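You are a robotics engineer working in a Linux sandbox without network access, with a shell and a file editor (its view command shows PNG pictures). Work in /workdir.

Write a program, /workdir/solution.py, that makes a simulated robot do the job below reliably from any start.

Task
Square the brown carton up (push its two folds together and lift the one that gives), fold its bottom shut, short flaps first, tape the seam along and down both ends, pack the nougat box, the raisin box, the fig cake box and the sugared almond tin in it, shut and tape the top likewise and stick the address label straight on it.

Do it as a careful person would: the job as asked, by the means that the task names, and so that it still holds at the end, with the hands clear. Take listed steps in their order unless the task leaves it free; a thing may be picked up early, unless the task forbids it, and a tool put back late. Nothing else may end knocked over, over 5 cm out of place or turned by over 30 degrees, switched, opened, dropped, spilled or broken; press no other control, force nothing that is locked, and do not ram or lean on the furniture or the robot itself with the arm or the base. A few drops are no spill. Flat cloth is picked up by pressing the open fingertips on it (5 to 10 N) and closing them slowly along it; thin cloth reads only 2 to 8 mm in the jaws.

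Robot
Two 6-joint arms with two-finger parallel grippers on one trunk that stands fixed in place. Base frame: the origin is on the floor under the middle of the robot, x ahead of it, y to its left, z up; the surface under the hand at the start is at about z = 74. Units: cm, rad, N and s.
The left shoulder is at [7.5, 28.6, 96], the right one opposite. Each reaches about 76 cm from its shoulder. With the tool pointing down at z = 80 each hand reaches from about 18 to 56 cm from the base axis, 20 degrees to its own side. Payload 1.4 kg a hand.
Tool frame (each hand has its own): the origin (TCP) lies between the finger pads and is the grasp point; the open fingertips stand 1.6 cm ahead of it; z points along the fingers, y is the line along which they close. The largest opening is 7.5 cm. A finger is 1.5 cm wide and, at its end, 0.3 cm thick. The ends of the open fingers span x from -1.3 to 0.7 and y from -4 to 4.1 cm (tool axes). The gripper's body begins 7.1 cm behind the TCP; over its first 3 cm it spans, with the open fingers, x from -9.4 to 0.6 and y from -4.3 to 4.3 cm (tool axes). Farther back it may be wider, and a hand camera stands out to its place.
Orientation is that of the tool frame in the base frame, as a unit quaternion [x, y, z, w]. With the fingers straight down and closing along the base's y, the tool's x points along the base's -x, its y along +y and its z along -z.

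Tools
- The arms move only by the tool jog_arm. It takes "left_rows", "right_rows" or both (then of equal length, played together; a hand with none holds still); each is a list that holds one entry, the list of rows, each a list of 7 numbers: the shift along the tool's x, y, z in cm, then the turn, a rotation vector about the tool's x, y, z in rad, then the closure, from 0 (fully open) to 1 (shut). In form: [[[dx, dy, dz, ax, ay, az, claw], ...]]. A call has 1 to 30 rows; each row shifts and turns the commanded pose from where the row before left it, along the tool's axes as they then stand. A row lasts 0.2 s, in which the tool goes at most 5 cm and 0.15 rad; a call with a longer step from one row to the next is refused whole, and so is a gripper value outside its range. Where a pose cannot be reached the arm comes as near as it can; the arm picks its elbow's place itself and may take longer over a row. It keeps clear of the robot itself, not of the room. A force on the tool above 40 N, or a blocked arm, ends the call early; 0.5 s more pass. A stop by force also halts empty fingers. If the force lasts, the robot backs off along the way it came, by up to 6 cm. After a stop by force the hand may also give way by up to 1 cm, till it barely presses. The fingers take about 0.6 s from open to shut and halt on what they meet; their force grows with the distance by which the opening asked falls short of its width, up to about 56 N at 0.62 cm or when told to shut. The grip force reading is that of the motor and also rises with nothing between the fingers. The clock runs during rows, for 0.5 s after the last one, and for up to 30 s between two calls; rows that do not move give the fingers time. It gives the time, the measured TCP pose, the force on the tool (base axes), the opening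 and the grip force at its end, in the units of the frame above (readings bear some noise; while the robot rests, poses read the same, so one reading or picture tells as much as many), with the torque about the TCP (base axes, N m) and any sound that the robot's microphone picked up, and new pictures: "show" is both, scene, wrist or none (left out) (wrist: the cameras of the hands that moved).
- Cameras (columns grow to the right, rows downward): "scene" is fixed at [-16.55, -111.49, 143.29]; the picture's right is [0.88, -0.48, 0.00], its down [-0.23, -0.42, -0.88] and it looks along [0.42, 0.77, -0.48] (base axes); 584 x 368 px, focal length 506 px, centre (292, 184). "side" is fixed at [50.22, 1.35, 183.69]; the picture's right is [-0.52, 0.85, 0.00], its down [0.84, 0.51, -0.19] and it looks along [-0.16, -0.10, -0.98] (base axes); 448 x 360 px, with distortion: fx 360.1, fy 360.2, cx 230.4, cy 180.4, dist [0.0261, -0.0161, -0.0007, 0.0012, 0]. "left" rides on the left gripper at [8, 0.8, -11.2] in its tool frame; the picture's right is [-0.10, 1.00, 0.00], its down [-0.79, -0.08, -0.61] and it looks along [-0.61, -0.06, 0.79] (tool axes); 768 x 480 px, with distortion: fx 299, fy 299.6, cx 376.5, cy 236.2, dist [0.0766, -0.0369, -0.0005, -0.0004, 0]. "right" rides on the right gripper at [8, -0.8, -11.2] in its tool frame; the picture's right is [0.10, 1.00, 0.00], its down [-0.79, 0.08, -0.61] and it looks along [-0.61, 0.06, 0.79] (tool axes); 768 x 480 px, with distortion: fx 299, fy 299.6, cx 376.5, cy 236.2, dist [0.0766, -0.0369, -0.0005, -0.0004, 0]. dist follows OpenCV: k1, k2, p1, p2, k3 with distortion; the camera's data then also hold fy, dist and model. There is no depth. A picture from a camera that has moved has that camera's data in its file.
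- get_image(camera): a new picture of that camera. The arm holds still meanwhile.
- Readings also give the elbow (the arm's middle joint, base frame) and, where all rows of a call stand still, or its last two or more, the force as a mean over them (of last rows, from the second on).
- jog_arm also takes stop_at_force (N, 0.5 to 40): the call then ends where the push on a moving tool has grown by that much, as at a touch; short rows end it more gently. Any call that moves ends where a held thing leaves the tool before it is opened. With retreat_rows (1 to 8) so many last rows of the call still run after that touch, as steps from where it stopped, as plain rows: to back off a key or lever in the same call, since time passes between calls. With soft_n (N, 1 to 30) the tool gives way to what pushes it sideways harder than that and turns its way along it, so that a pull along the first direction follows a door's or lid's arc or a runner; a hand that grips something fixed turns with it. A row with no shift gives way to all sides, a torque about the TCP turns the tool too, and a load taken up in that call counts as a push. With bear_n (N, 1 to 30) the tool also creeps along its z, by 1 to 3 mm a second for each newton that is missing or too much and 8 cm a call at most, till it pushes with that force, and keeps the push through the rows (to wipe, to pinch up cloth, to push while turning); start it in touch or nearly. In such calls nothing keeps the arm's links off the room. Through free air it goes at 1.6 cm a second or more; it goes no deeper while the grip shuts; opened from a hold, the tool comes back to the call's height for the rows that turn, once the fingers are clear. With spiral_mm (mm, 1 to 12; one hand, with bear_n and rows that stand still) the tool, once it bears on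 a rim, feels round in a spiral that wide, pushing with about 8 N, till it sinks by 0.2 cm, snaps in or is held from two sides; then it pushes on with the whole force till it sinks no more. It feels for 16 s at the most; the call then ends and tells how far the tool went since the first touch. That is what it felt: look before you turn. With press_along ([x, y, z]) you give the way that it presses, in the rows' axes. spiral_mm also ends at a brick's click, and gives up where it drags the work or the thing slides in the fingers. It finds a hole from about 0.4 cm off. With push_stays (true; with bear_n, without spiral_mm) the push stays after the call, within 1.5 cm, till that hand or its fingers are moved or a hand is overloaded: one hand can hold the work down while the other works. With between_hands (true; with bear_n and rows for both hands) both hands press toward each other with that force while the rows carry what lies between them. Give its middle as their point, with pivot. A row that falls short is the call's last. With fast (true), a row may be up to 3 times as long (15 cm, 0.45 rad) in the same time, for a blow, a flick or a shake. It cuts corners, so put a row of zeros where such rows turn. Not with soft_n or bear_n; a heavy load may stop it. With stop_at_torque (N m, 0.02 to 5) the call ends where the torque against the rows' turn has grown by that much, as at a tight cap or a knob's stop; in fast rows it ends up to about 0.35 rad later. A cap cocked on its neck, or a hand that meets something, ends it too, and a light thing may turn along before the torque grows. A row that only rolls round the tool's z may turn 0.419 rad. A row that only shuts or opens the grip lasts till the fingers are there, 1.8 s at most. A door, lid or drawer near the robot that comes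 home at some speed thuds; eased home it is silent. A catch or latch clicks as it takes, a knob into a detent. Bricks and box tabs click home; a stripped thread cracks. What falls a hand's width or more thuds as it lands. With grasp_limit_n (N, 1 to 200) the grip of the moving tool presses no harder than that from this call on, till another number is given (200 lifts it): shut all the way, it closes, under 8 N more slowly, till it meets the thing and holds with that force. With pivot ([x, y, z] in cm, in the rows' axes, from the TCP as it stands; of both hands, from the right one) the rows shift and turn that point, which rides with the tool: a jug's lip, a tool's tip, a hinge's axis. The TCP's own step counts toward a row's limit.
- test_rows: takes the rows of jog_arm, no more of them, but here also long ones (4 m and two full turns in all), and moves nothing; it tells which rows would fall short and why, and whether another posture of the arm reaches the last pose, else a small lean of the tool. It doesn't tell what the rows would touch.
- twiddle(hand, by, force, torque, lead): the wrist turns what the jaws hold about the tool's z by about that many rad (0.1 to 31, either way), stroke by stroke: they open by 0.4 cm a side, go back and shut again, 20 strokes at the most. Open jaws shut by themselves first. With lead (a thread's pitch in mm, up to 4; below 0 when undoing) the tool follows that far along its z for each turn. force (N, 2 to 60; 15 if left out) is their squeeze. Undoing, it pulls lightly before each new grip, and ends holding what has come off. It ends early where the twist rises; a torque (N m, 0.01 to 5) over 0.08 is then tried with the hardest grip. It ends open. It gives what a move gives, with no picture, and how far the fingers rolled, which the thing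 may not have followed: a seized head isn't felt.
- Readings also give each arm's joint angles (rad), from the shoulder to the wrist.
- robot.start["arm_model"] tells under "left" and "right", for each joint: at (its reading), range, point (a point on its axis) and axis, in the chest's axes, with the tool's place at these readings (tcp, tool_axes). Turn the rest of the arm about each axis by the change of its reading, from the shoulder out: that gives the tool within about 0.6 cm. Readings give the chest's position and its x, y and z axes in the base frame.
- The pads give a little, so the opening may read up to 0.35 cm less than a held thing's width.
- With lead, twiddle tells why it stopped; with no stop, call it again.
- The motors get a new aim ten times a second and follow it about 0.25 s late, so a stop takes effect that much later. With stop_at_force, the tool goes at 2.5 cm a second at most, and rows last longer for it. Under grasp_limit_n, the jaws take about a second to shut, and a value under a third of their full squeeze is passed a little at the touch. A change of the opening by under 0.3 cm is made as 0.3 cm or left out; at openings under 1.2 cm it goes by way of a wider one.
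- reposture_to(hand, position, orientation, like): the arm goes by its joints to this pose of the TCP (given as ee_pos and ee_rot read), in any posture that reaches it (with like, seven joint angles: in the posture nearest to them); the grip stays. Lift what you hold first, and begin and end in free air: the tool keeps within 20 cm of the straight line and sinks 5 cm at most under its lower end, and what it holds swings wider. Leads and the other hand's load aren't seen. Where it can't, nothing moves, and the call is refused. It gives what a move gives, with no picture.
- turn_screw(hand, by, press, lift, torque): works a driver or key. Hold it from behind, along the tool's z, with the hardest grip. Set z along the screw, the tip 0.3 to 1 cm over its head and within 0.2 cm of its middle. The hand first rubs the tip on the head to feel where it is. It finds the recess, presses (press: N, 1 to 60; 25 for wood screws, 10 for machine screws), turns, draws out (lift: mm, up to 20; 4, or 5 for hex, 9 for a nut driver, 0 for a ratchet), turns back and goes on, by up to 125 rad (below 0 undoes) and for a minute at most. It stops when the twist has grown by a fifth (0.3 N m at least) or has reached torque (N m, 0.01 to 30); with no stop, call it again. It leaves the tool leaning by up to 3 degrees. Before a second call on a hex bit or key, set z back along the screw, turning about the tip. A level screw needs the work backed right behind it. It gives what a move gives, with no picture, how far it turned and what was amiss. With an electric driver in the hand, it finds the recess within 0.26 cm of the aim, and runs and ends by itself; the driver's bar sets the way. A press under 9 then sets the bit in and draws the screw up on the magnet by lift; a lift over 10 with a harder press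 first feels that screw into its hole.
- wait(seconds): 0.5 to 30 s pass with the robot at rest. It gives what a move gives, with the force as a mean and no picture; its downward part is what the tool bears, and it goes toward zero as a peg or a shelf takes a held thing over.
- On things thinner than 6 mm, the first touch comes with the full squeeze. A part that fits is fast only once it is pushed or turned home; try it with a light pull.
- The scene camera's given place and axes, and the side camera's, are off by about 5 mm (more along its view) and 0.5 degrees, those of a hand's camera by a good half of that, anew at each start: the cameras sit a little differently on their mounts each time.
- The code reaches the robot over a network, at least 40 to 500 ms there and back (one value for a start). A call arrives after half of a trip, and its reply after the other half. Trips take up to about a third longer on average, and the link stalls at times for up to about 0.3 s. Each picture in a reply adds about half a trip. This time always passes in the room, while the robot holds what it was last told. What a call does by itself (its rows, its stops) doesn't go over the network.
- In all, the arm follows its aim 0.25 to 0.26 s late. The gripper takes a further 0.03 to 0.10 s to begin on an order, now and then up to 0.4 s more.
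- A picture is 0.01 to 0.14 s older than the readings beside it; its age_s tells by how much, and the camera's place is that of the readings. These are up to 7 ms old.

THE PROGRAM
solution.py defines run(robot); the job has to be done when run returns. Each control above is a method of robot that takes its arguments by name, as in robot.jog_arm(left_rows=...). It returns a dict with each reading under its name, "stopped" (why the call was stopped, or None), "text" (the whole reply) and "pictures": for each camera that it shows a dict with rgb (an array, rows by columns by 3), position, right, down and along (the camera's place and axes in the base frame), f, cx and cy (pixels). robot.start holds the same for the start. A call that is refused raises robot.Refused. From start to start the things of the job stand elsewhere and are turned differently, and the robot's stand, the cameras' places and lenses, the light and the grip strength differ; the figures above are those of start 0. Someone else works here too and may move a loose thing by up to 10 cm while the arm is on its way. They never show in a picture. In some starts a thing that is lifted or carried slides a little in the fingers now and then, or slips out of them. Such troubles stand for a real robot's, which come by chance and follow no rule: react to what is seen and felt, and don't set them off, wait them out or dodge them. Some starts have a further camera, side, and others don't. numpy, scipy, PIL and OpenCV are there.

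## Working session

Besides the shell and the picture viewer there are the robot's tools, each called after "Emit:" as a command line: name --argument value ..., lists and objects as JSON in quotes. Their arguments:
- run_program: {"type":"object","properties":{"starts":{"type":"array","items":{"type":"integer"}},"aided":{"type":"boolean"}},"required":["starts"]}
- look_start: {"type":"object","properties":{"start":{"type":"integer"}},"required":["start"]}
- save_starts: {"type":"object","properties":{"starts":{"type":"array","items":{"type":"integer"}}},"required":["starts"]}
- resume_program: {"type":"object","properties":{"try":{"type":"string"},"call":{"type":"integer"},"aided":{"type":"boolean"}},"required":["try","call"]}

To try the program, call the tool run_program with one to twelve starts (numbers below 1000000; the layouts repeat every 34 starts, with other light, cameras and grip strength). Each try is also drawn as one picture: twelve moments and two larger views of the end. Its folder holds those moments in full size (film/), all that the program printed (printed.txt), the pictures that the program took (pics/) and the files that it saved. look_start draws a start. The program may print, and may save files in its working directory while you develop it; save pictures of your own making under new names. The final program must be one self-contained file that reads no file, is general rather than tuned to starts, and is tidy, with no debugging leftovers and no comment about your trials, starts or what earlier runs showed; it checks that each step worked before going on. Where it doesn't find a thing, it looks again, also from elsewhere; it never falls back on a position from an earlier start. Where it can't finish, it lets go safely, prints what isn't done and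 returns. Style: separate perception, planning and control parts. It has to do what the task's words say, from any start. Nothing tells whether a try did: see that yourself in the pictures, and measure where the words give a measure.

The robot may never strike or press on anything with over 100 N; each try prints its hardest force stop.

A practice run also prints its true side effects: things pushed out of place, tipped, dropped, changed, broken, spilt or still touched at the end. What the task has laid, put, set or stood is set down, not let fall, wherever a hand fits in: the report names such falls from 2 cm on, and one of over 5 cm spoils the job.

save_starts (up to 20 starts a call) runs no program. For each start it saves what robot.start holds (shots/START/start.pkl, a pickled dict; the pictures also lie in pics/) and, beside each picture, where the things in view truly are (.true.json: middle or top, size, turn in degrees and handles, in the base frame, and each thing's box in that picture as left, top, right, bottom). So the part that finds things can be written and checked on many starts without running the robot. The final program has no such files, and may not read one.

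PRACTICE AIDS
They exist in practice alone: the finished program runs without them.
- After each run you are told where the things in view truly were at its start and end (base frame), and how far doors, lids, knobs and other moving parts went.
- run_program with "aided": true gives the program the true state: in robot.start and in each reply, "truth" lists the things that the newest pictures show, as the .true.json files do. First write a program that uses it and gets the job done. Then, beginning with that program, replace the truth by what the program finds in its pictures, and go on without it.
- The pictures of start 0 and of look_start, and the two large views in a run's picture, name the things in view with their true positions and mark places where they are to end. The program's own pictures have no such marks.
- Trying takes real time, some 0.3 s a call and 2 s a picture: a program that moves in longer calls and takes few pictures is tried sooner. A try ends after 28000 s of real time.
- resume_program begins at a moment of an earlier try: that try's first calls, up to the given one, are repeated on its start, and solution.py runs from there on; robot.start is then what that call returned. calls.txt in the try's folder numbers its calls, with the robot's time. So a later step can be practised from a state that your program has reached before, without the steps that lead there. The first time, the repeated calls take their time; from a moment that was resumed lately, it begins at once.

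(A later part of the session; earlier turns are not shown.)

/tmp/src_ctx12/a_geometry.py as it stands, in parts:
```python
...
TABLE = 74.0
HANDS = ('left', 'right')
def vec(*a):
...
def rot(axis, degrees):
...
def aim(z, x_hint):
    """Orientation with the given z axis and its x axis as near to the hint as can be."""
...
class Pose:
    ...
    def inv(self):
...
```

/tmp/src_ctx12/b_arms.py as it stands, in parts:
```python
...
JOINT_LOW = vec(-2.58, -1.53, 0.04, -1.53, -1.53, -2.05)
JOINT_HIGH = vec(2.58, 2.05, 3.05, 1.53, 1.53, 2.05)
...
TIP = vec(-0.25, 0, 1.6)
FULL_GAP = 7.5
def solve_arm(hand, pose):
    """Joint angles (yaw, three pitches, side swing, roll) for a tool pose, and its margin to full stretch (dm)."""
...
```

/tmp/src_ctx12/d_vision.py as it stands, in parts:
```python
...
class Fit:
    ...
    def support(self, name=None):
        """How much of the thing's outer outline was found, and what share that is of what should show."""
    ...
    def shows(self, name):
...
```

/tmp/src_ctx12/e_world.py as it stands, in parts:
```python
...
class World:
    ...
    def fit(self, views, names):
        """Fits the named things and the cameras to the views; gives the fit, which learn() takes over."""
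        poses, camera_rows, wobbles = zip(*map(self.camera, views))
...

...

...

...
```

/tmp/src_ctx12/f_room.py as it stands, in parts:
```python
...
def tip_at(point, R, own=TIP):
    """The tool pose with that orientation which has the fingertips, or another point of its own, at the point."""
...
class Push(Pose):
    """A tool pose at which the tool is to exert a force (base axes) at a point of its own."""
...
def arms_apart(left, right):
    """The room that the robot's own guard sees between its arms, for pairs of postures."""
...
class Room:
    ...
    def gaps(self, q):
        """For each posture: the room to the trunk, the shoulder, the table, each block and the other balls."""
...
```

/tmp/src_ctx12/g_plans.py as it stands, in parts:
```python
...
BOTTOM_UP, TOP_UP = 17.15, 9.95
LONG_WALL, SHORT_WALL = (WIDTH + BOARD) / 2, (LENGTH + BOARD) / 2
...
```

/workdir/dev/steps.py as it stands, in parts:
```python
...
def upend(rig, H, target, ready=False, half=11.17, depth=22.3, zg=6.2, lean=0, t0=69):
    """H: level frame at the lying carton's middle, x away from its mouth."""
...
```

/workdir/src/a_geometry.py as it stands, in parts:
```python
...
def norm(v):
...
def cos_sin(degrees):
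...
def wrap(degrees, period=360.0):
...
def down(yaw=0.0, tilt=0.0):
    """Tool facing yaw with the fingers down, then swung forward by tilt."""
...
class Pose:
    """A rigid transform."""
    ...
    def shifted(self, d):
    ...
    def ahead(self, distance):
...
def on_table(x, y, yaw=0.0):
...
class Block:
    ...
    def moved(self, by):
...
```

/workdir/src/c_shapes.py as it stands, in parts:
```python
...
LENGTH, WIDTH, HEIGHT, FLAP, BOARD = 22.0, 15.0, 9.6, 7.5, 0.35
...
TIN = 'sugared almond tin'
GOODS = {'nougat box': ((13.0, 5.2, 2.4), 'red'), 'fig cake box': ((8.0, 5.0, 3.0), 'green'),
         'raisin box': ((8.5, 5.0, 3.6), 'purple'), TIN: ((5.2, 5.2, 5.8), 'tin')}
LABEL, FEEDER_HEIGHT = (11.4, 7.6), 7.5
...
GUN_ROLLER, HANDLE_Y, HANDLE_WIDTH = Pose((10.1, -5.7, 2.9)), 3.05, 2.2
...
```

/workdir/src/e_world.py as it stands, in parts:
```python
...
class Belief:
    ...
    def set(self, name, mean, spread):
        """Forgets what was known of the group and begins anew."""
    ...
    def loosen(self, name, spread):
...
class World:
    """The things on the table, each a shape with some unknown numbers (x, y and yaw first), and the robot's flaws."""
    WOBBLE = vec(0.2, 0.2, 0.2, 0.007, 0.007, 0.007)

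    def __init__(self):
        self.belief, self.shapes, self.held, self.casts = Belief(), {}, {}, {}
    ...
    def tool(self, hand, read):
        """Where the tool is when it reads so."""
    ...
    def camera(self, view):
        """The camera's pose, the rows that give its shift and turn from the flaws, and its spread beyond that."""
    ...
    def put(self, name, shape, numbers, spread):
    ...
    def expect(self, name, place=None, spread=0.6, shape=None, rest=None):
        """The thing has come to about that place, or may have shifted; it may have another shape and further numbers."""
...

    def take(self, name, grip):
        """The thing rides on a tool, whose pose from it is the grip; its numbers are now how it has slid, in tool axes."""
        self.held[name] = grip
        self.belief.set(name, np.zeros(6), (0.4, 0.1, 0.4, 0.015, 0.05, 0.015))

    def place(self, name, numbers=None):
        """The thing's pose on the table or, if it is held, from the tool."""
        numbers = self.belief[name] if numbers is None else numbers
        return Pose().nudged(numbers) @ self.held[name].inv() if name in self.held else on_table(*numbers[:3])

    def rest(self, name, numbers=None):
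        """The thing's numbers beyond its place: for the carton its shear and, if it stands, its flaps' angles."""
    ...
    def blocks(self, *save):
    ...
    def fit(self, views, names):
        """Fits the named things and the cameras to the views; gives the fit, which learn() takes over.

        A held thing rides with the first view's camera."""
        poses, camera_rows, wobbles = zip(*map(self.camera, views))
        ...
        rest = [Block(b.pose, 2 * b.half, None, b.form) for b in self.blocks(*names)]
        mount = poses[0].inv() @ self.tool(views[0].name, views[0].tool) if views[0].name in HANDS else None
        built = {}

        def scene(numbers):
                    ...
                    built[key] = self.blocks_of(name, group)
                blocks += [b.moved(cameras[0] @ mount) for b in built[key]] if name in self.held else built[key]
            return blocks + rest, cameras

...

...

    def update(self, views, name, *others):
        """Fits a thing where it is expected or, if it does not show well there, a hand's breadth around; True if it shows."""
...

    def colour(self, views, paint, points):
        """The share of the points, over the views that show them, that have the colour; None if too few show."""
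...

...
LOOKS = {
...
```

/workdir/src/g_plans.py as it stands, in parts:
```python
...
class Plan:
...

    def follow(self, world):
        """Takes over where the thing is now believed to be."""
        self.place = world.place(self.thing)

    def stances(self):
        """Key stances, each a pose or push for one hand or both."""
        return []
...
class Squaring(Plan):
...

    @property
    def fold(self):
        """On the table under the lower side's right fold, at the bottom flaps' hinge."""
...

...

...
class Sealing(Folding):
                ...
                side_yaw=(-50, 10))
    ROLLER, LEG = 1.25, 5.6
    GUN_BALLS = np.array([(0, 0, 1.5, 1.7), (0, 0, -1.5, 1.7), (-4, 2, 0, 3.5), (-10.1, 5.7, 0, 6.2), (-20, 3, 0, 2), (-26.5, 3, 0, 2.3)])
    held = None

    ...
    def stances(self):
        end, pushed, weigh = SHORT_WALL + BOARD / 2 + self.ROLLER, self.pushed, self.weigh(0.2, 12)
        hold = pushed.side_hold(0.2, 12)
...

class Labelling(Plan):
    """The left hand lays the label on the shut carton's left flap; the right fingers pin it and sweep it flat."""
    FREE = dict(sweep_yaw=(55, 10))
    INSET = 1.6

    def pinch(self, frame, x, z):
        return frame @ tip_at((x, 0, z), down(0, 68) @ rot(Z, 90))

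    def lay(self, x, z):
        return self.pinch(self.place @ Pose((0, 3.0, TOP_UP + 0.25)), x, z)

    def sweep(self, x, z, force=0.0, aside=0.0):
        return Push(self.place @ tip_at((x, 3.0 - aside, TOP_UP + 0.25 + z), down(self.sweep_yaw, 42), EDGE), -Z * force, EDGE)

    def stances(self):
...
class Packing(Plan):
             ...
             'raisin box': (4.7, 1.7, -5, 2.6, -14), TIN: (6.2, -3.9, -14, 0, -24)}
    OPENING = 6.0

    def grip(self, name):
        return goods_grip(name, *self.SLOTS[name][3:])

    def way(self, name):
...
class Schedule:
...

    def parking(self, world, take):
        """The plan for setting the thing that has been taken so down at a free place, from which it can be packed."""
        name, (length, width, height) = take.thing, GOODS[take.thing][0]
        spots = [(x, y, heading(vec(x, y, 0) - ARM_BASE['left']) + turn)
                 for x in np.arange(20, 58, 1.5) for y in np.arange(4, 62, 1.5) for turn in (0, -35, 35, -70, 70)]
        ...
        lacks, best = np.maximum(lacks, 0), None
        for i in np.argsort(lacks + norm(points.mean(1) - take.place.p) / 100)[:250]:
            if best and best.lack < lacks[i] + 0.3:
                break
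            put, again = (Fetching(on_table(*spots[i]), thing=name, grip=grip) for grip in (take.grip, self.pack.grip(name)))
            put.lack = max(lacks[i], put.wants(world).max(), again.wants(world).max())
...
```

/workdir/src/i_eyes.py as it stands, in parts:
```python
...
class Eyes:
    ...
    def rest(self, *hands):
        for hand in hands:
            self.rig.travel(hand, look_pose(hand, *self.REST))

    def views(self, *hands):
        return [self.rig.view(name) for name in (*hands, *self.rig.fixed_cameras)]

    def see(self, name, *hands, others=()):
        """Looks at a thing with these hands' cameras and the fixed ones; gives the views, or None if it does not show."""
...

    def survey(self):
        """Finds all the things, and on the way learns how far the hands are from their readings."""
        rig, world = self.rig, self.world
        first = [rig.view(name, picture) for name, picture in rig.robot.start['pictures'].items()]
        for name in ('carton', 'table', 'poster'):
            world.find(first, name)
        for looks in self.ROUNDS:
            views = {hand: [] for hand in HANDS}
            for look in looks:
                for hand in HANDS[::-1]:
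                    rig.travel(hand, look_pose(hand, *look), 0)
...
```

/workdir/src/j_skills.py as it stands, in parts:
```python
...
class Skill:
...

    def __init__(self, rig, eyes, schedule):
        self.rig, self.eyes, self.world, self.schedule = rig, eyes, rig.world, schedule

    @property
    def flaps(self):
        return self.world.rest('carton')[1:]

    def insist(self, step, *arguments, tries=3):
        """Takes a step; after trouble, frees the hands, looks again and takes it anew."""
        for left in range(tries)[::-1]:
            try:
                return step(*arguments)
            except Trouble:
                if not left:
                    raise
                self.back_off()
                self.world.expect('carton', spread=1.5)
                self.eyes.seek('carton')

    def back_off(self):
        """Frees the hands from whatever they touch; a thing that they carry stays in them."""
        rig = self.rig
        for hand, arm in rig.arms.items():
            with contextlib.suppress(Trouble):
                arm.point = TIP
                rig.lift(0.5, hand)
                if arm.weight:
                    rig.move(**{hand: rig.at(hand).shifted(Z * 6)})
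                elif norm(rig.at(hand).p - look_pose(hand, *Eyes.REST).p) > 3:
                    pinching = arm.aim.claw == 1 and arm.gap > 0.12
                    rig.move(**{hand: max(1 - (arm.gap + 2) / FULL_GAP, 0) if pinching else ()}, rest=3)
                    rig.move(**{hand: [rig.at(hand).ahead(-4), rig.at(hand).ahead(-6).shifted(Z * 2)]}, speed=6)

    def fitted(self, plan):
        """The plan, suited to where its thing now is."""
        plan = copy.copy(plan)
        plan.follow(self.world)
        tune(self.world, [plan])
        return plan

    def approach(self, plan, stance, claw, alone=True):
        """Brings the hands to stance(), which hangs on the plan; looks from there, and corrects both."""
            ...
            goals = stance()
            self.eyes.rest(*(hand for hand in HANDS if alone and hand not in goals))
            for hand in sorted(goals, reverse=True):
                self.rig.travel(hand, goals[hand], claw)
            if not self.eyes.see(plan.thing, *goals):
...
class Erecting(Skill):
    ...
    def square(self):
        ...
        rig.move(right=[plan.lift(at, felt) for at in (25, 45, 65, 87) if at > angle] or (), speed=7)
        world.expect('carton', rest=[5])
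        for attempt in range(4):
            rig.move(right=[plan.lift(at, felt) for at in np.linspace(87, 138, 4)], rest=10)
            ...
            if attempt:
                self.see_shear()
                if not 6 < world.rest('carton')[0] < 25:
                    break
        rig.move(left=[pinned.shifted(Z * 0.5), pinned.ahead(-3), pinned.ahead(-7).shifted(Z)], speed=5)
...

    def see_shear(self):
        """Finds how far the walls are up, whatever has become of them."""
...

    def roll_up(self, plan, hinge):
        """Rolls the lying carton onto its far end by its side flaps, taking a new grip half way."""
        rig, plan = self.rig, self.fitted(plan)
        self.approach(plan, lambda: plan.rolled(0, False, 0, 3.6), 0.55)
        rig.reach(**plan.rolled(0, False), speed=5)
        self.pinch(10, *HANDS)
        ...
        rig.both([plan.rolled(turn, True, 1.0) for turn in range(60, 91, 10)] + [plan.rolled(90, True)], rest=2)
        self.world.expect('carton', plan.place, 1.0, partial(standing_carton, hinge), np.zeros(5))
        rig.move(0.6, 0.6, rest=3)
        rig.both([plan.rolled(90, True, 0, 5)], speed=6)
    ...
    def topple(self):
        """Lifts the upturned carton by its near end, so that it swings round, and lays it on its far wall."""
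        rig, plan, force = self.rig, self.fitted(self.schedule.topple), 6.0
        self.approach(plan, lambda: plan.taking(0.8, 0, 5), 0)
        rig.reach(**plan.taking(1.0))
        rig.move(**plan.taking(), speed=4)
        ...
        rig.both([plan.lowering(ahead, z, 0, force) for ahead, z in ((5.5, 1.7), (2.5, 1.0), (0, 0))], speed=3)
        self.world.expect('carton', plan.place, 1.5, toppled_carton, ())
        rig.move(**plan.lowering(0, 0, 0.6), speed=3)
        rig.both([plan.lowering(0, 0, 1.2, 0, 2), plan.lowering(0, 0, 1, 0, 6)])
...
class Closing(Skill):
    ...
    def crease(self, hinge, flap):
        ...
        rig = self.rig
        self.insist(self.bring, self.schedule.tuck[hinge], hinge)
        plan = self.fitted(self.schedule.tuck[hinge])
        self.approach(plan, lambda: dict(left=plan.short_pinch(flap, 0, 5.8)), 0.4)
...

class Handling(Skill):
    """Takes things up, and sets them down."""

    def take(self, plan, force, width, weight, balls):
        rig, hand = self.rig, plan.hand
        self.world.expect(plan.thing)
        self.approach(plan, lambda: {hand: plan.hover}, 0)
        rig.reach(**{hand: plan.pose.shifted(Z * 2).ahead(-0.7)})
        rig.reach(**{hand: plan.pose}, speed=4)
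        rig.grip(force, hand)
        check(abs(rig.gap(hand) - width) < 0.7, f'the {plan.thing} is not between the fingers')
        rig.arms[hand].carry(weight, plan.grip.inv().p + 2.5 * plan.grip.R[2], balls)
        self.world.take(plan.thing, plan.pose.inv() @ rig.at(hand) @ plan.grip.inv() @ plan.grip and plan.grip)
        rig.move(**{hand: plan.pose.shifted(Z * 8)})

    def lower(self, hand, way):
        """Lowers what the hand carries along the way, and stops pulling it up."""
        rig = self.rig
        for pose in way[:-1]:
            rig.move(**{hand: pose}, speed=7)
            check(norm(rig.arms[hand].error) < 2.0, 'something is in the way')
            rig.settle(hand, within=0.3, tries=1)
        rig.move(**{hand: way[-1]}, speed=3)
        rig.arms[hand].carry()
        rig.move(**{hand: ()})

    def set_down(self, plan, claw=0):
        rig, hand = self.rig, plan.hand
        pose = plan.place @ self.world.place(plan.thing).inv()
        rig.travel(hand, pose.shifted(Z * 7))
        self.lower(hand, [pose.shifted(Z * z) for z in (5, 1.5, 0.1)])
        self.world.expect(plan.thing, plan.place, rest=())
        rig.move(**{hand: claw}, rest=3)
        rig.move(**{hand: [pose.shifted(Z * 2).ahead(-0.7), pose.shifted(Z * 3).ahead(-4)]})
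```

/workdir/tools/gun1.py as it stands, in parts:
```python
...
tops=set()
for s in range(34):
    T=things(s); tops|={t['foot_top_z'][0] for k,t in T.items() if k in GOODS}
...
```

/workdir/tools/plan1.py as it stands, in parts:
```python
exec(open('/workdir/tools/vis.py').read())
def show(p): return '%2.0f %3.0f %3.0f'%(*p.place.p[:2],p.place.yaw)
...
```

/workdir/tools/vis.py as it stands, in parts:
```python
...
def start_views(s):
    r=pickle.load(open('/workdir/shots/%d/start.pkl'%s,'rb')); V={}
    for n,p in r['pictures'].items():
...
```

```bash
cd /workdir && cat > tools/sub.py <<'E'
def sub(path, *pairs):
    path='/workdir/'+path; s=open(path).read()
    for a,b in pairs:
        assert s.count(a)==1,(path,a,s.count(a)); s=s.replace(a,b)
    open(path,'w').write(s)
def cut(path,a,b,new):
    """replace from the start of a up to (not including) b; b None: to the end"""
    path='/workdir/'+path; s=open(path).read(); assert s.count(a)==1,(a,s.count(a)); i=s.index(a); j=len(s) if b is None else s.index(b,i+1)
    open(path,'w').write(s[:i]+new+s[j:])
E
python3 - <<'E'
exec(open('/workdir/tools/sub.py').read())
sub('src/e_world.py',
('''    def take(self, name, grip):
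        """The thing rides on a tool, whose pose from it is the grip; its numbers are now how it has slid, in tool axes."""
        self.held[name] = grip
        self.belief.set(name, np.zeros(6), (0.4, 0.1, 0.4, 0.015, 0.05, 0.015))
''','''    def take(self, name, hand, grip):
        """The thing rides on a tool, whose pose from it is the grip; its numbers are now how it has slid, in tool axes."""
        self.held[name] = hand, grip
        self.belief.set(name, np.zeros(6), self.SLIDE / 2)

    def remove(self, name):
        self.shapes.pop(name, None)
        self.held.pop(name, None)
'''),
("@ self.held[name].inv()","@ self.held[name][1].inv()"),
("0.007, 0.007, 0.007)\n","0.007, 0.007, 0.007)\n    SLIDE = vec(0.5, 0.08, 0.5, 0.012, 0.06, 0.012)\n"),
('''which learn() takes over.

        A held thing rides with the first view's camera."""''','''which learn() takes over."""'''),
('''        mount = poses[0].inv() @ self.tool(views[0].name, views[0].tool) if views[0].name in HANDS else None
''','''        mounts = {v.name: (i, poses[i].inv() @ self.tool(v.name, v.tool)) for i, v in enumerate(views) if v.name in HANDS}
'''),
('''                blocks += [b.moved(cameras[0] @ mount) for b in built[key]] if name in self.held else built[key]
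''','''                if name in self.held:
                    i, mount = mounts[self.held[name][0]]
                    blocks += [block.moved(cameras[i] @ mount) for block in built[key]]
                else:
                    blocks += built[key]
'''))
cut('src/e_world.py',"    def update(self","    def colour(",'''    def update(self, views, name, guesses=()):
        """Fits a thing as expected, or as in one of the guesses (arguments of expect), and farther off if it does not
        show well so; what the hands that look hold is fitted with it. Gives the fit if the thing shows."""
        held = [thing for thing, (hand, _) in self.held.items() if hand in [view.name for view in views]]
        for thing in held:
            self.belief.loosen(thing, self.SLIDE)
        before, tries = (self.belief, self.shapes[name]), []
        shifts = [reach * vec(*cos_sin(way), 0) for reach, count in ((0, 1), (4.5, 5), (9, 9)) for way in np.arange(count) * 360 / count]
        for shift in (None, *shifts):
            for guess in guesses or [None]:
                self.belief, self.shapes[name] = copy.deepcopy(before[0]), before[1]
                if guess:
                    self.expect(name, *guess)
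                if shift is not None:
                    self.belief.mean[self.belief.slots[name][:3]] += shift
                    self.belief.loosen(name, np.r_[2, 2, 7 * (name != TIN), np.full(len(self.rest(name)), 6)])
                fit = self.fit(views, [name, *held])
                amount, share = fit.support(name)
                tries.append((amount * share * (1 if shift is not None else 1.15), share, fit, self.belief, self.shapes[name]))
            _, share, fit, self.belief, self.shapes[name] = max(tries, key=lambda tried: tried[0])
            if share > (0.6 if shift is None else 0.5):
                break
        if not fit.shows(name):
            self.belief, self.shapes[name] = before
            return None
        self.learn(fit)
        return fit

''')
cut('src/i_eyes.py',"    def see(self","    def survey(",'''    def see(self, name, *hands, guesses=()):
        """Looks at a thing with these hands' cameras and the fixed ones; gives the views, or None if it does not show."""
        world, views = self.world, self.views(*hands)
        if world.update(views, name, guesses):
            return views
        shape, numbers = world.shapes[name], world.belief[name]
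        if shape is LOOKS[name][0] and len(numbers) == 3:
            if world.find(views, name):
                return views
            world.put(name, shape, numbers, np.full(3, 2.0))
        return None

    def seek(self, name, guesses=()):
        """Looks for a thing from one place after another, with the hands that are empty."""
        hands = [hand for hand in HANDS if not self.rig.arms[hand].weight]
        for look in (self.REST, *self.ROUNDS[0][:-1], *self.ROUNDS[1][:-1]):
            for hand in hands:
                with contextlib.suppress(Trouble):
                    self.rig.travel(hand, look_pose(hand, *look[:2], max(look[2], 101), *look[3:]), 0)
            if self.see(name, *hands, guesses=guesses):
                return
        raise Trouble(f'the {name} is not to be seen')

''')
sub('src/i_eyes.py',('''        for hand in hands:
            self.rig.travel(hand, look_pose(hand, *self.REST))
''','''        for hand in hands:
            if not self.resting(hand):
                self.rig.travel(hand, look_pose(hand, *self.REST))

    def resting(self, hand):
        return norm(self.rig.goal(hand).p - look_pose(hand, *self.REST).p) < 2
'''))
sub('src/g_plans.py',
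('''    ROLLER, LEG = 1.25, 5.6
''','''    ROLLER, LEG = 1.25, 5.6
    END = SHORT_WALL + BOARD / 2 + ROLLER
'''),
("end, pushed, weigh = SHORT_WALL + BOARD / 2 + self.ROLLER, self.pushed","end, pushed, weigh = self.END, self.pushed"),
('''    @property
    def pushed(self):''','''    def follow(self, world):
        super().follow(world)
        self.held = (world.place('gun') @ GUN_ROLLER).inv() if 'gun' in world.held else None

    @property
    def pushed(self):'''),
('''    def grip(self, name):
        return goods_grip(name, *self.SLOTS[name][3:])
''','''    held = {}

    def follow(self, world):
        super().follow(world)
        self.held = {name: world.place(name).inv() for name in world.held}

    def grip(self, name):
        return self.held.get(name) or goods_grip(name, *self.SLOTS[name][3:])
'''),
("    OPENING = 6.0\n\n    held","    OPENING = 6.0\n    held"),
('''class Labelling(Plan):''','''def label_pinch(x, z, tilt=68):
    return tip_at((x, 0, z), down(0, tilt) @ rot(Z, 90))


class Peeling(Plan):
    """The left hand pinches the end of the label that sticks out of the feeder, and lifts it off."""
    FREE = dict(tilt=(68, 6), back=(1.0, 0.25))
    thing = 'feeder'

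    def pinch(self, back=0.0, up=0.0):
        return self.place @ label_pinch(1.6 - LABEL[0] / 2 - back, FEEDER_HEIGHT + up, self.tilt)

    def way(self):
        return [self.pinch(back * self.back, up) for back, up in ((0.6, 1), (2.1, 3.5), (4.1, 7.5), (7.1, 11.5))]

    def stances(self):
        return [dict(left=pose) for pose in (self.pinch(5.5, 1), self.pinch(), *self.way())]

    def obstacles(self, world):
        return world.blocks('feeder')

    def crowding(self, world):
        return np.zeros(0)


class Labelling(Plan):'''),
('''    INSET = 1.6

    def pinch(self, frame, x, z):
        return frame @ tip_at((x, 0, z), down(0, 68) @ rot(Z, 90))

    def lay(self, x, z):
        return self.pinch(self.place @ Pose((0, 3.0, TOP_UP + 0.25)), x, z)

    def sweep(self, x, z, force=0.0, aside=0.0):
        return Push(self.place @ tip_at((x, 3.0 - aside, TOP_UP + 0.25 + z), down(self.sweep_yaw, 42), EDGE), -Z * force, EDGE)
''','''    SPOT = Pose((0, 3.0, TOP_UP + 0.25))

    def lay(self, x, z):
        return self.place @ self.SPOT @ label_pinch(x, z)

    def sweep(self, x, z, force=0.0, aside=0.0):
        return Push(self.place @ self.SPOT @ tip_at((x, -aside, z), down(self.sweep_yaw, 42), EDGE), -Z * force, EDGE)
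'''))
cut('src/j_skills.py',"    def __init__(self, rig, eyes, schedule):","    def fitted(",'''    def __init__(self, rig, eyes, schedule):
        self.rig, self.eyes, self.world, self.schedule = rig, eyes, rig.world, schedule
        self.guesses = []

    @property
    def flaps(self):
        return self.world.rest('carton')[1:]

    def insist(self, step, *arguments):
        """Takes a step; after trouble, frees the hands, looks again and takes it anew."""
        for tries_left in (3, 2, 1, 0):
            self.guesses = []
            try:
                return step(*arguments)
            except Trouble:
                if not tries_left:
                    raise
            lost = self.back_off()
            self.world.expect('carton', spread=1.5)
            self.eyes.seek('carton', self.guesses)
            for name in lost:
                self.eyes.seek(name)

    def back_off(self):
        """Frees the hands from whatever they touch; what they carry stays in them. Gives the things that they have lost."""
        rig, world, lost = self.rig, self.world, []
        for hand, arm in rig.arms.items():
            arm.point = TIP
            with contextlib.suppress(Trouble):
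                if not self.eyes.resting(hand):
                    rig.lift(0.5, hand)
                    rig.move(**{hand: ()}, rest=4)
                for name, (_, grip) in [item for item in world.held.items() if item[1][0] == hand and arm.gap < 1]:
                    fallen = rig.at(hand) @ grip.inv()
                    world.expect(name, on_table(*fallen.p[:2], fallen.yaw), 2.5, rest=())
                    arm.carry()
                    lost.append(name)
                if arm.weight:
                    rig.move(**{hand: rig.at(hand).shifted(Z * 7)}, speed=6)
                elif not self.eyes.resting(hand):
                    if arm.aim.claw == 1 and arm.gap > 0.12:
                        rig.move(**{hand: max(1 - (arm.gap + 2) / FULL_GAP, 0)}, rest=3)
                    rig.move(**{hand: [rig.at(hand).ahead(-4), rig.at(hand).ahead(-6).shifted(Z * 2)]}, speed=6)
        return lost

''')
sub('src/j_skills.py',
('''    def approach(self, plan, stance, claw, alone=True):''','''    def approach(self, plan, stance, claw):'''),
("if alone and hand not in goals","if hand not in goals"),
("self.rig.travel(hand, goals[hand], claw)","self.rig.travel(hand, goals[hand], 1 if self.rig.arms[hand].weight else claw)"),
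("        self.insist(self.bring, self.schedule.tuck[hinge], hinge)\n","        self.bring(self.schedule.tuck[hinge], hinge)\n"),
('''        world.expect('carton', rest=[5])
''','''        self.guesses = [(plan.place, 1.0, lying_carton, [shear]) for shear in (5, 20, 40, 60, 85)]
'''),
('''                self.see_shear()
                if not 6 < world.rest('carton')[0] < 25:
''','''                check(self.eyes.see('carton', *HANDS, guesses=self.guesses), 'the carton is not to be seen')
                if not 6 < world.rest('carton')[0] < 25:
'''),
('''        rig, plan = self.rig, self.fitted(plan)
        self.approach(plan, lambda: plan.rolled(0, False, 0, 3.6), 0.55)
''','''        rig, world = self.rig, self.world
        if len(world.rest('carton')) == 5:
            return
        plan = self.fitted(plan)
        self.approach(plan, lambda: plan.rolled(0, False, 0, 3.6), 0.55)
        standing = plan.place, 1.2, partial(standing_carton, hinge), np.zeros(5)
        self.guesses = [(world.place('carton'), 1.5, world.shapes['carton'], world.rest('carton')), standing]
'''),
("        self.world.expect('carton', plan.place, 1.0, partial(standing_carton, hinge), np.zeros(5))\n","        world.expect('carton', *standing)\n"),
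('''        rig, plan, force = self.rig, self.fitted(self.schedule.topple), 6.0
        self.approach(plan, lambda: plan.taking(0.8, 0, 5), 0)
''','''        rig, world, force = self.rig, self.world, 6.0
        if world.shapes['carton'] is toppled_carton:
            return
        plan = self.fitted(self.schedule.topple)
        self.approach(plan, lambda: plan.taking(0.8, 0, 5), 0)
        lying = plan.place, 1.5, toppled_carton, ()
        self.guesses = [(plan.start, 1.5, world.shapes['carton'], world.rest('carton')), lying]
'''),
("        self.world.expect('carton', plan.place, 1.5, toppled_carton, ())\n","        world.expect('carton', *lying)\n"))
cut('src/j_skills.py',"    def see_shear(","    def roll_up(","")
cut('src/j_skills.py',"class Handling(Skill):",None,'''class Handling(Skill):
    """Takes things up, and sets them down."""

    def take(self, plan, force, width, weight, balls):
        rig, hand = self.rig, plan.hand
        self.world.expect(plan.thing)
        self.approach(plan, lambda: {hand: plan.hover}, 0)
        rig.reach(**{hand: plan.pose.shifted(Z * 2).ahead(-0.7)})
        rig.reach(**{hand: plan.pose}, speed=4)
        rig.grip(force, hand)
        check(abs(rig.gap(hand) - width) < 0.7, f'the {plan.thing} is not between the fingers')
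        rig.arms[hand].carry(weight, plan.grip.inv() @ (Z * 2.5), balls)
        self.world.take(plan.thing, hand, plan.grip)
        rig.move(**{hand: plan.pose.shifted(Z * 8)})

    def lower(self, hand, way):
        """Lowers what the hand carries along the way, and stops holding its weight."""
        rig = self.rig
        for pose in way[:-1]:
            rig.move(**{hand: pose}, speed=7)
            check(norm(rig.arms[hand].error) < 2.0, 'something is in the way')
            rig.settle(hand, within=0.3, tries=1)
        rig.move(**{hand: way[-1]}, speed=3)
        rig.arms[hand].carry()
        rig.move(**{hand: ()})

    def set_down(self, plan):
        rig, hand = self.rig, plan.hand
        pose = plan.place @ self.world.place(plan.thing).inv()
        rig.travel(hand, pose.shifted(Z * 7))
        self.lower(hand, [pose.shifted(Z * z) for z in (2, 0.1)])
        self.world.expect(plan.thing, plan.place, rest=())
        rig.move(**{hand: 0}, rest=3)
        rig.move(**{hand: [pose.shifted(Z * 2).ahead(-0.7), pose.shifted(Z * 3).ahead(-4)]})


class Filling(Handling):
    """Moves the goods out of the way, and later into the carton."""

    def take_goods(self, plan):
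        self.take(plan, 16, GOODS[plan.thing][0][1], 1.2, goods_load(plan.thing, plan.grip))

    def any_grip(self, name):
        grips = [goods_grip(name, cos_sin(tilt)[1] + along, tilt) for along in (0, -1.5, 1.5)[:1 if name == TIN else 3]
                 for tilt in (0, 15, -15, 30, 45, 60)]
        return best_of(self.world, Fetching.options(self.world, name, grips))

    def park(self, name):
        world = self.world
        if name not in world.held:
            self.take_goods(self.any_grip(name))
        self.set_down(self.schedule.parking(world, name))

    def clear(self):
        """Parks the goods that are misplaced, those first that are easiest to take."""
        waiting = set(GOODS)
        while names := [name for name in sorted(waiting) if self.schedule.misplaced(self.world, name)]:
            name = min(names, key=lambda name: self.any_grip(name).lack)
            self.insist(self.park, name)
            waiting.remove(name)

    def pack(self, name):
        rig, world, plan = self.rig, self.world, copy.copy(self.schedule.pack)
        if name not in world.held:
            self.bring(plan, TOP_UP)
            if self.schedule.packing_grip(world, name).lack > 3:
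                self.park(name)
            self.take_goods(self.schedule.packing_grip(world, name))
        plan.follow(world)
        world.expect('carton', spread=0.4)
        self.approach(plan, lambda: dict(left=plan.way(name)[0] @ plan.grip(name)), 1)
        way = [foot @ plan.grip(name) for foot in plan.way(name)]
        self.lower('left', way[1:])
        world.remove(name)
        rig.move(left=1 - (GOODS[name][0][1] + 0.9) / FULL_GAP, rest=3)
        rig.move(left=way[-2::-1])


class Taping(Handling):
    """Rolls the tape up the far wall, along the seam and down the near wall, while the left hand holds the carton."""
    home = None

    def roll(self, plan, *way, tries=1):
        """Leads the roller along the way; gives how far it is left from the end."""
        arm = self.rig.arms['right']
        arm.point = plan.grip.inv().p
        if way[1:]:
            self.rig.move(right=[plan.roller(*at) for at in way[:-1]], speed=4)
        error = self.rig.track(tries, 0.4, 4, right=plan.roller(*way[-1]))
        arm.point = TIP
        return error

    def tape(self, hinge):
        rig, world, plan = self.rig, self.world, self.fitted(self.schedule.seal[hinge])
        if 'gun' not in world.held:
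            fetch = Fetching(world.place('gun'), thing='gun', hand='right', grip=GUN_ROLLER @ plan.grip)
            self.take(fetch, 200, HANDLE_WIDTH, 4.0, plan.gun_load())
            self.home = self.home or fetch
        world.expect('carton', spread=0.4)
        self.approach(plan, lambda: dict(left=plan.weigh(7), right=plan.roller(plan.END + 1.8, 3, 36)), 0.2)
        for z, force in ((3.6, 1), (2, 7), (0.2, 12)):
            error = rig.track(2, left=plan.weigh(z, force))
        check(error < 1.5, 'the long flaps do not lie flat')
        rig.heard = ''
        self.lay_far_leg(plan)
        self.lay_seam(plan)
        self.lay_near_leg(plan.pushed)
        world.expect('carton', spread=1.0)
        views = self.eyes.see('carton', 'left')
        check(views and min(self.flaps[1::2]) > 75, 'the tape does not hold the flaps')

    def lay_far_leg(self, plan):
        end, r, leg = plan.END, plan.ROLLER, plan.LEG
        self.roll(plan, (end + 1.8, 1, 30), (end + 1.8, -leg, 21), tries=2)
        self.roll(plan, (end + 0.9, -leg, 19), tries=2)
        self.roll(plan, (end, -leg, 19, -3.5))
        self.roll(plan, (end, -3, 22, -3.5), (end, 0, 30, -3))
        self.roll(plan, (end - 0.2 * r, 0.8 * r, 34, -2), (end - r - 0.3, r + 0.2, 33), tries=2)

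    def lay_seam(self, plan):
        end, r = plan.END, plan.ROLLER
        for at in ((end - r - 1.5, r, 33, 0, 4), (5, r, 30, 0, 6), (0.5, r, 26, 0, 6)):
            self.roll(plan, at)
        self.rig.move(left=[plan.weigh(1), plan.weigh(3, 0, 1.5), plan.weigh(4, 0, 2.5, 12)])
        for at in ((-6, r, 40, 0, 6), (r + 0.5 - end, r, 44, 0, 6)):
            self.roll(plan, at)
        self.roll(plan, (0.3 * r - end, 0.7 * r, 45, 0, 2), (-end - 0.3, 0, 46, 0, 1), (-end - 0.2, -1.7, 46, 0, 1), tries=3)
        self.roll(plan, (-end, -1.8, 46, 2, 1), (2.5 - end, -2.4, 51, 3, 1))

    def lay_near_leg(self, plan):
        """Pushes the carton on, to where the gun has room at its near wall, rolls down that and cuts the tape."""
        rig, world, end, leg = self.rig, self.world, plan.END, plan.LEG - 0.2
        self.roll(plan, (-end, -2.4, 55, 3, 1))
        world.expect('carton', plan.place, 1.2, rest=(0, 90, 88, 90, 88))
        rig.travel('left', plan.side_hold(4), 1)
        if self.eyes.see('carton', 'left'):
            plan.follow(world)
        rig.reach(left=plan.side_hold(2.5))
        rig.move(left=plan.side_hold(0.2, 12), speed=4)
        for at in ((-end, -2.4, 55, 4, 1), (0.6 - end, -3.6, 55, 4, 1), (0.9 - end, -leg, 55, 4, 1), (0.8 - end, -leg, 43, 3), (0.8 - end, -leg, 36, 3)):
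            self.roll(plan, at)
        self.roll(plan, (-end - 3.8, -leg, 35), (-end - 3.8, 2, 35))
        rig.move(left=[plan.side_hold(1), plan.side_hold(3).ahead(-10)])

    def put_back(self):
        if 'gun' in self.world.held:
            self.set_down(self.home)


class Sticking(Skill):
    """Takes the label off its feeder and sticks it on the lid."""

    def peel(self):
        rig, world = self.rig, self.world
        plan = self.fitted(Peeling())
        world.expect('feeder')
        self.approach(plan, lambda: dict(left=plan.pinch(5.5, 1)), 0.6)
        rig.reach(left=plan.pinch(2.6, 0.2), speed=5)
        rig.reach(left=plan.pinch(), speed=4)
        rig.grip(40, 'left')
        rig.move(left=plan.way(), speed=4)
        patch = np.array([(x, y, FEEDER_HEIGHT + 0.05) for x in np.arange(-1, 4.5) for y in np.arange(-2.5, 3)])
        check((world.colour(self.eyes.views('left'), 'white', plan.place @ patch) or 0) < 0.3, 'the label is still on the feeder')
        rig.arms['left'].carry(0.02, TIP, np.array([(0, 0, 4, 4.0), (0, 0, 8, 4.0)]))

    def stick(self):
        rig, world = self.rig, self.world
        plan = self.fitted(Labelling())
        world.expect('carton', spread=0.4)
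        self.approach(plan, lambda: dict(left=plan.lay(-2.6, 9), right=plan.sweep(4, 4, 0, 9)), 1)
        rig.reach(left=[plan.lay(x, z) for x, z in ((-2.6, 6.2), (-3.5, 4), (-4.1, 2), (-4.3, 0.9))], speed=3)
        rig.reach(right=[plan.sweep(3.5, 2.5), plan.sweep(3.5, 0.8)])
        rig.move(right=[plan.sweep(3.5, 0), plan.sweep(3.5, 0, 5)], speed=3, rest=2)
        rig.move(right=plan.sweep(1, 0, 5), speed=3)
        rig.arms['left'].carry()
        rig.move(left=(plan.lay(-4.3, 1.3), 0.85), rest=4)
        rig.move(left=[plan.lay(-7.4, 1.3), plan.lay(-9.9, 3.5)], speed=3)
        self.eyes.rest('left')
        rig.move(right=plan.sweep(-5, 0, 5), speed=3)
        rig.lift(6, 'right')
        spot = plan.place @ plan.SPOT
        world.put('label', partial(label_blocks, spot.p[2] - TABLE + 0.1), (*spot.p[:2], spot.yaw), (1.5, 1.0, 4.0))
        views = self.eyes.views(*HANDS)
        check(world.update(views, 'label') and world.update(views, 'carton'), 'the label is not on the lid')
        check(abs(wrap(world.place('label').yaw - world.place('carton').yaw)) < 8, 'the label is askew')
''')
sub('src/g_plans.py',('''    def parking(self, world, take):
        """The plan for setting the thing that has been taken so down at a free place, from which it can be packed."""
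        name, (length, width, height) = take.thing, GOODS[take.thing][0]
''','''    def parking(self, world, name):
        """The plan for setting the thing in the hand down at a free place, from which it can be packed."""
        length, width, height = GOODS[name][0]
'''),("norm(points.mean(1) - take.place.p) / 100","norm((points.mean(1) - (34, 30, 0))[:, :2]) / 100"),("for grip in (take.grip, self.pack.grip(name))","for grip in (world.place(name).inv(), self.pack.grip(name))"))
E
cat > src/k_job.py <<'E'


# ======================================================================================================================
# The job
# ======================================================================================================================
class Job:
    def __init__(self, robot):
        self.world = World()
        self.rig = Rig(robot, self.world)
        self.eyes = Eyes(self.rig, self.world)
        self.erecting, self.closing, self.filling, self.taping, self.sticking = self.skills = [
            skill(self.rig, self.eyes) for skill in (Erecting, Closing, Filling, Taping, Sticking)]

    def prepare(self):
        self.eyes.survey()
        schedule = Schedule(self.world)
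        for skill in self.skills:
            skill.schedule = schedule

    def steps(self):
        """What is to be done, in words and as calls."""
        erecting, closing, filling, taping, sticking = self.skills
        step = lambda words, action, *arguments: (words, partial(action.__self__.insist, action, *arguments))
        shutting = lambda end, hinge: [
            step(f'crease one short {end} flap', closing.crease, hinge, 2),
            step(f'crease the other short {end} flap', closing.crease, hinge, 0),
            step(f'fold the short {end} flaps', closing.fold_shorts, hinge),
            step(f'bend one long {end} flap in', closing.tuck, hinge),
            step(f'bend the other long {end} flap in', closing.turn_and_bend, hinge),
            step(f'fold the long {end} flaps', closing.fold_longs, hinge),
            step(f'tape the {end}', taping.tape, hinge),
            step('put the tape gun back', taping.put_back)]
        return [('find the things', self.prepare), ('clear the work area', filling.clear),
                step('square the carton up', erecting.square), step('stand it bottom up', erecting.upend),
                *shutting('bottom', BOTTOM_UP),
                step('lay it on its end', erecting.topple), step('stand it top up', erecting.right),
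                *(step(f'pack the {name}', filling.pack, name) for name in Packing.SLOTS),
                *shutting('top', TOP_UP),
                step('take the label', sticking.peel), ('stick the label on', sticking.stick),
                ('clear the hands', partial(self.eyes.rest, *HANDS))]

    def let_go(self):
        """Sets down what the hands carry, and takes them out of the way."""
        self.taping.back_off()
        actions = [self.taping.put_back] + [partial(self.filling.park, name) for name in GOODS if name in self.world.held]
        for action in actions + [partial(self.eyes.rest, hand) for hand in HANDS]:
            with contextlib.suppress(Trouble):
                action()


def run(robot):
    job = Job(robot)
    steps = job.steps()
    for done, (_, action) in enumerate(steps):
        try:
            action()
        except Trouble as trouble:
            job.let_go()
            print(f'Stopped: {trouble}. Not done: ' + '; '.join(words for words, _ in steps[done:-1]) + '.')
            return
    print('Done.')
E
python3 - <<'E'
exec(open('/workdir/tools/sub.py').read())
sub('src/j_skills.py',('''    def __init__(self, rig, eyes, schedule):
        self.rig, self.eyes, self.world, self.schedule = rig, eyes, rig.world, schedule
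        self.guesses = []''','''    def __init__(self, rig, eyes):
        self.rig, self.eyes, self.world = rig, eyes, rig.world
        self.schedule, self.guesses = None, []'''),
('''    def roll_up(self''','''    def upend(self):
        self.roll_up(self.schedule.upend, BOTTOM_UP)

    def right(self):
        self.roll_up(self.schedule.right, TOP_UP)

    def roll_up(self'''))
E
cat > tools/dry.py <<'E'
# dry.py "range(34)" [v]: the whole job on a kinematic stand-in, with true places
exec(open('/workdir/tools/vis.py').read())
import traceback
V=len(sys.argv)>2
class Fake:
    Refused=KeyError
    def __init__(s,k): s.start=pickle.load(open('/workdir/shots/%d/start.pkl'%[j for j in range(k%34,1000,34) if os.path.exists('/workdir/shots/%d/start.pkl'%j)][0],'rb'))
def note(s):
    if s.split(':')[0] not in [n.split(':')[0] for n in NOTES]: NOTES.append(s)
def jog(self,steps,options):
    global SIM,NC; SIM+=0.2*len(steps)+0.8; NC+=1
    where=sys._getframe(2).f_code.co_name; f=sys._getframe(2)
    while isinstance(f.f_locals.get('self'),(Rig,Eyes)): f=f.f_back
    tag='%s%d'%(f.f_code.co_name,f.f_lineno)
    for h in steps[0]:
        arm=self.arms[h]; q=np.array([solve_arm(h,s[h].pose)[0] for s in steps]); ms=[solve_arm(h,s[h].command) for s in steps]
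        m=min(min(st,*(a-JOINT_LOW),*(JOINT_HIGH-a)) for a,st in ms)
        if m<0.0: note('%s %s J:%.2f'%(tag,h[0],m))
        if where!='travel':
            room=self.room(h,None,('carton',*[n for n in CUR if n in self.world.shapes])); room.others=None; g=room.gaps(q)
            if g[:,:2].min()<-0.3: note('%s %s trunk:%.1f'%(tag,h[0],g[:,:2].min()))
            if g[:,3:].min()<0.2: note('%s %s thing:%.1f'%(tag,h[0],g[:,3:].min()))
        arm.aim=steps[-1][h]; arm.at=arm.aim.pose
        arm.gap=FULL_GAP*(1-arm.aim.claw) if arm.aim.claw<1 else f.f_locals.get('width',arm.gap if arm.weight else 0.3)
    a=arms_apart(*[np.array([solve_arm(h,s[h].command if h in s else self.arms[h].aim.command)[0] for s in steps]) for h in HANDS]).min()
    if a<1.5: note('%s apart:%.1f'%(tag,a))
Rig.jog=jog
def wait(self,t):
    global SIM; SIM+=t
Rig.wait=wait
Rig.skim=lambda self,h,way,reach,hover:(self.move(**{h:self.goal(h).shifted(way*1.8+Z*(TABLE+hover-(self.goal(h)@TIP)[2]))}),self.goal(h))[1]
def see(self,name,*hands,guesses=()):
    global NP; NP+=len(hands)+2
    if guesses: self.world.expect(name,*guesses[0])
    return [1]
Eyes.see=see; Eyes.views=lambda *a:[]; World.colour=lambda *a:None; World.update=lambda *a:True
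def survey(self):
    o=oracle(S); 
    for n in o.shapes: self.world.put(n,o.shapes[n],o.belief[n],[.3]*3)
    self.world.floor=TABLE; self.rest(*HANDS)
Eyes.survey=survey
Skill.insist=lambda self,step,*a:step(*a)
_take=Handling.take
def take(self,plan,*a):
    CUR[:]=[plan.thing]
    if plan.wants(self.world).max()>2.5: note('take %s lack:%.0f'%(plan.thing[:3],plan.wants(self.world).max()))
    _take(self,plan,*a)
Handling.take=take
_sd=Handling.set_down
def sd(self,plan):
    CUR[:]=[plan.thing]
    if plan.thing!='gun': DID.append('%s(%.0f,%.0f)%s'%(plan.thing[:3],*plan.place.p[:2],'!%.0f'%plan.lack if plan.lack>1.5 else ''))
    _sd(self,plan)
Handling.set_down=sd
_st=Sliding.stroke
def st(self,w):
    r=_st(self,w); DID.append('slide%s%.1f'%(''.join(h[0] for h in r.points),r.shares[-1]) if r else 'NOSLIDE'); return r
Sliding.stroke=st
_bo=Bringing.options.__func__
Bringing.options=classmethod(lambda c,*a:(DID.append('bring'),_bo(c,*a))[1])
for S in eval(sys.argv[1]):
    NOTES,DID,CUR,SIM,NC,NP=[],[],[],0,0,0; t0=time.time(); job=Job(Fake(S))
    for words,action in job.steps():
        t=time.time(); s0=SIM
        if 'label' in words: CUR[:]=['feeder']
        try: action()
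        except Trouble as e:
            tb=[f for f in traceback.extract_tb(e.__traceback__) if 'skills' in f.filename]
            NOTES.append('TROUBLE %s: %s (%s)'%(words,e,' '.join('%s%d'%(f.name,f.lineno) for f in tb))); break
        if V: print('   %-36s sim %3.0f cpu %.1f'%(words,SIM-s0,time.time()-t))
    print(S,'sim %.0f calls %d pics %d cpu %.0f'%(SIM,NC,NP,time.time()-t0),' '.join(DID),'|','; '.join(NOTES),flush=True)
E
python3 tools/dry.py "[8]" v
```

```text
Traceback (most recent call last):
  File "/workdir/tools/dry.py", line 66, in <module>
    try: action()
         ~~~~~~^^
  File "/workdir/src/k_job.py", line 15, in prepare
    self.eyes.survey()
    ~~~~~~~~~~~~~~~~^^
  File "/workdir/tools/dry.py", line 38, in survey
    o=oracle(S);
  File "<string>", line 83, in oracle
NameError: name 'flat_carton' is not defined
```

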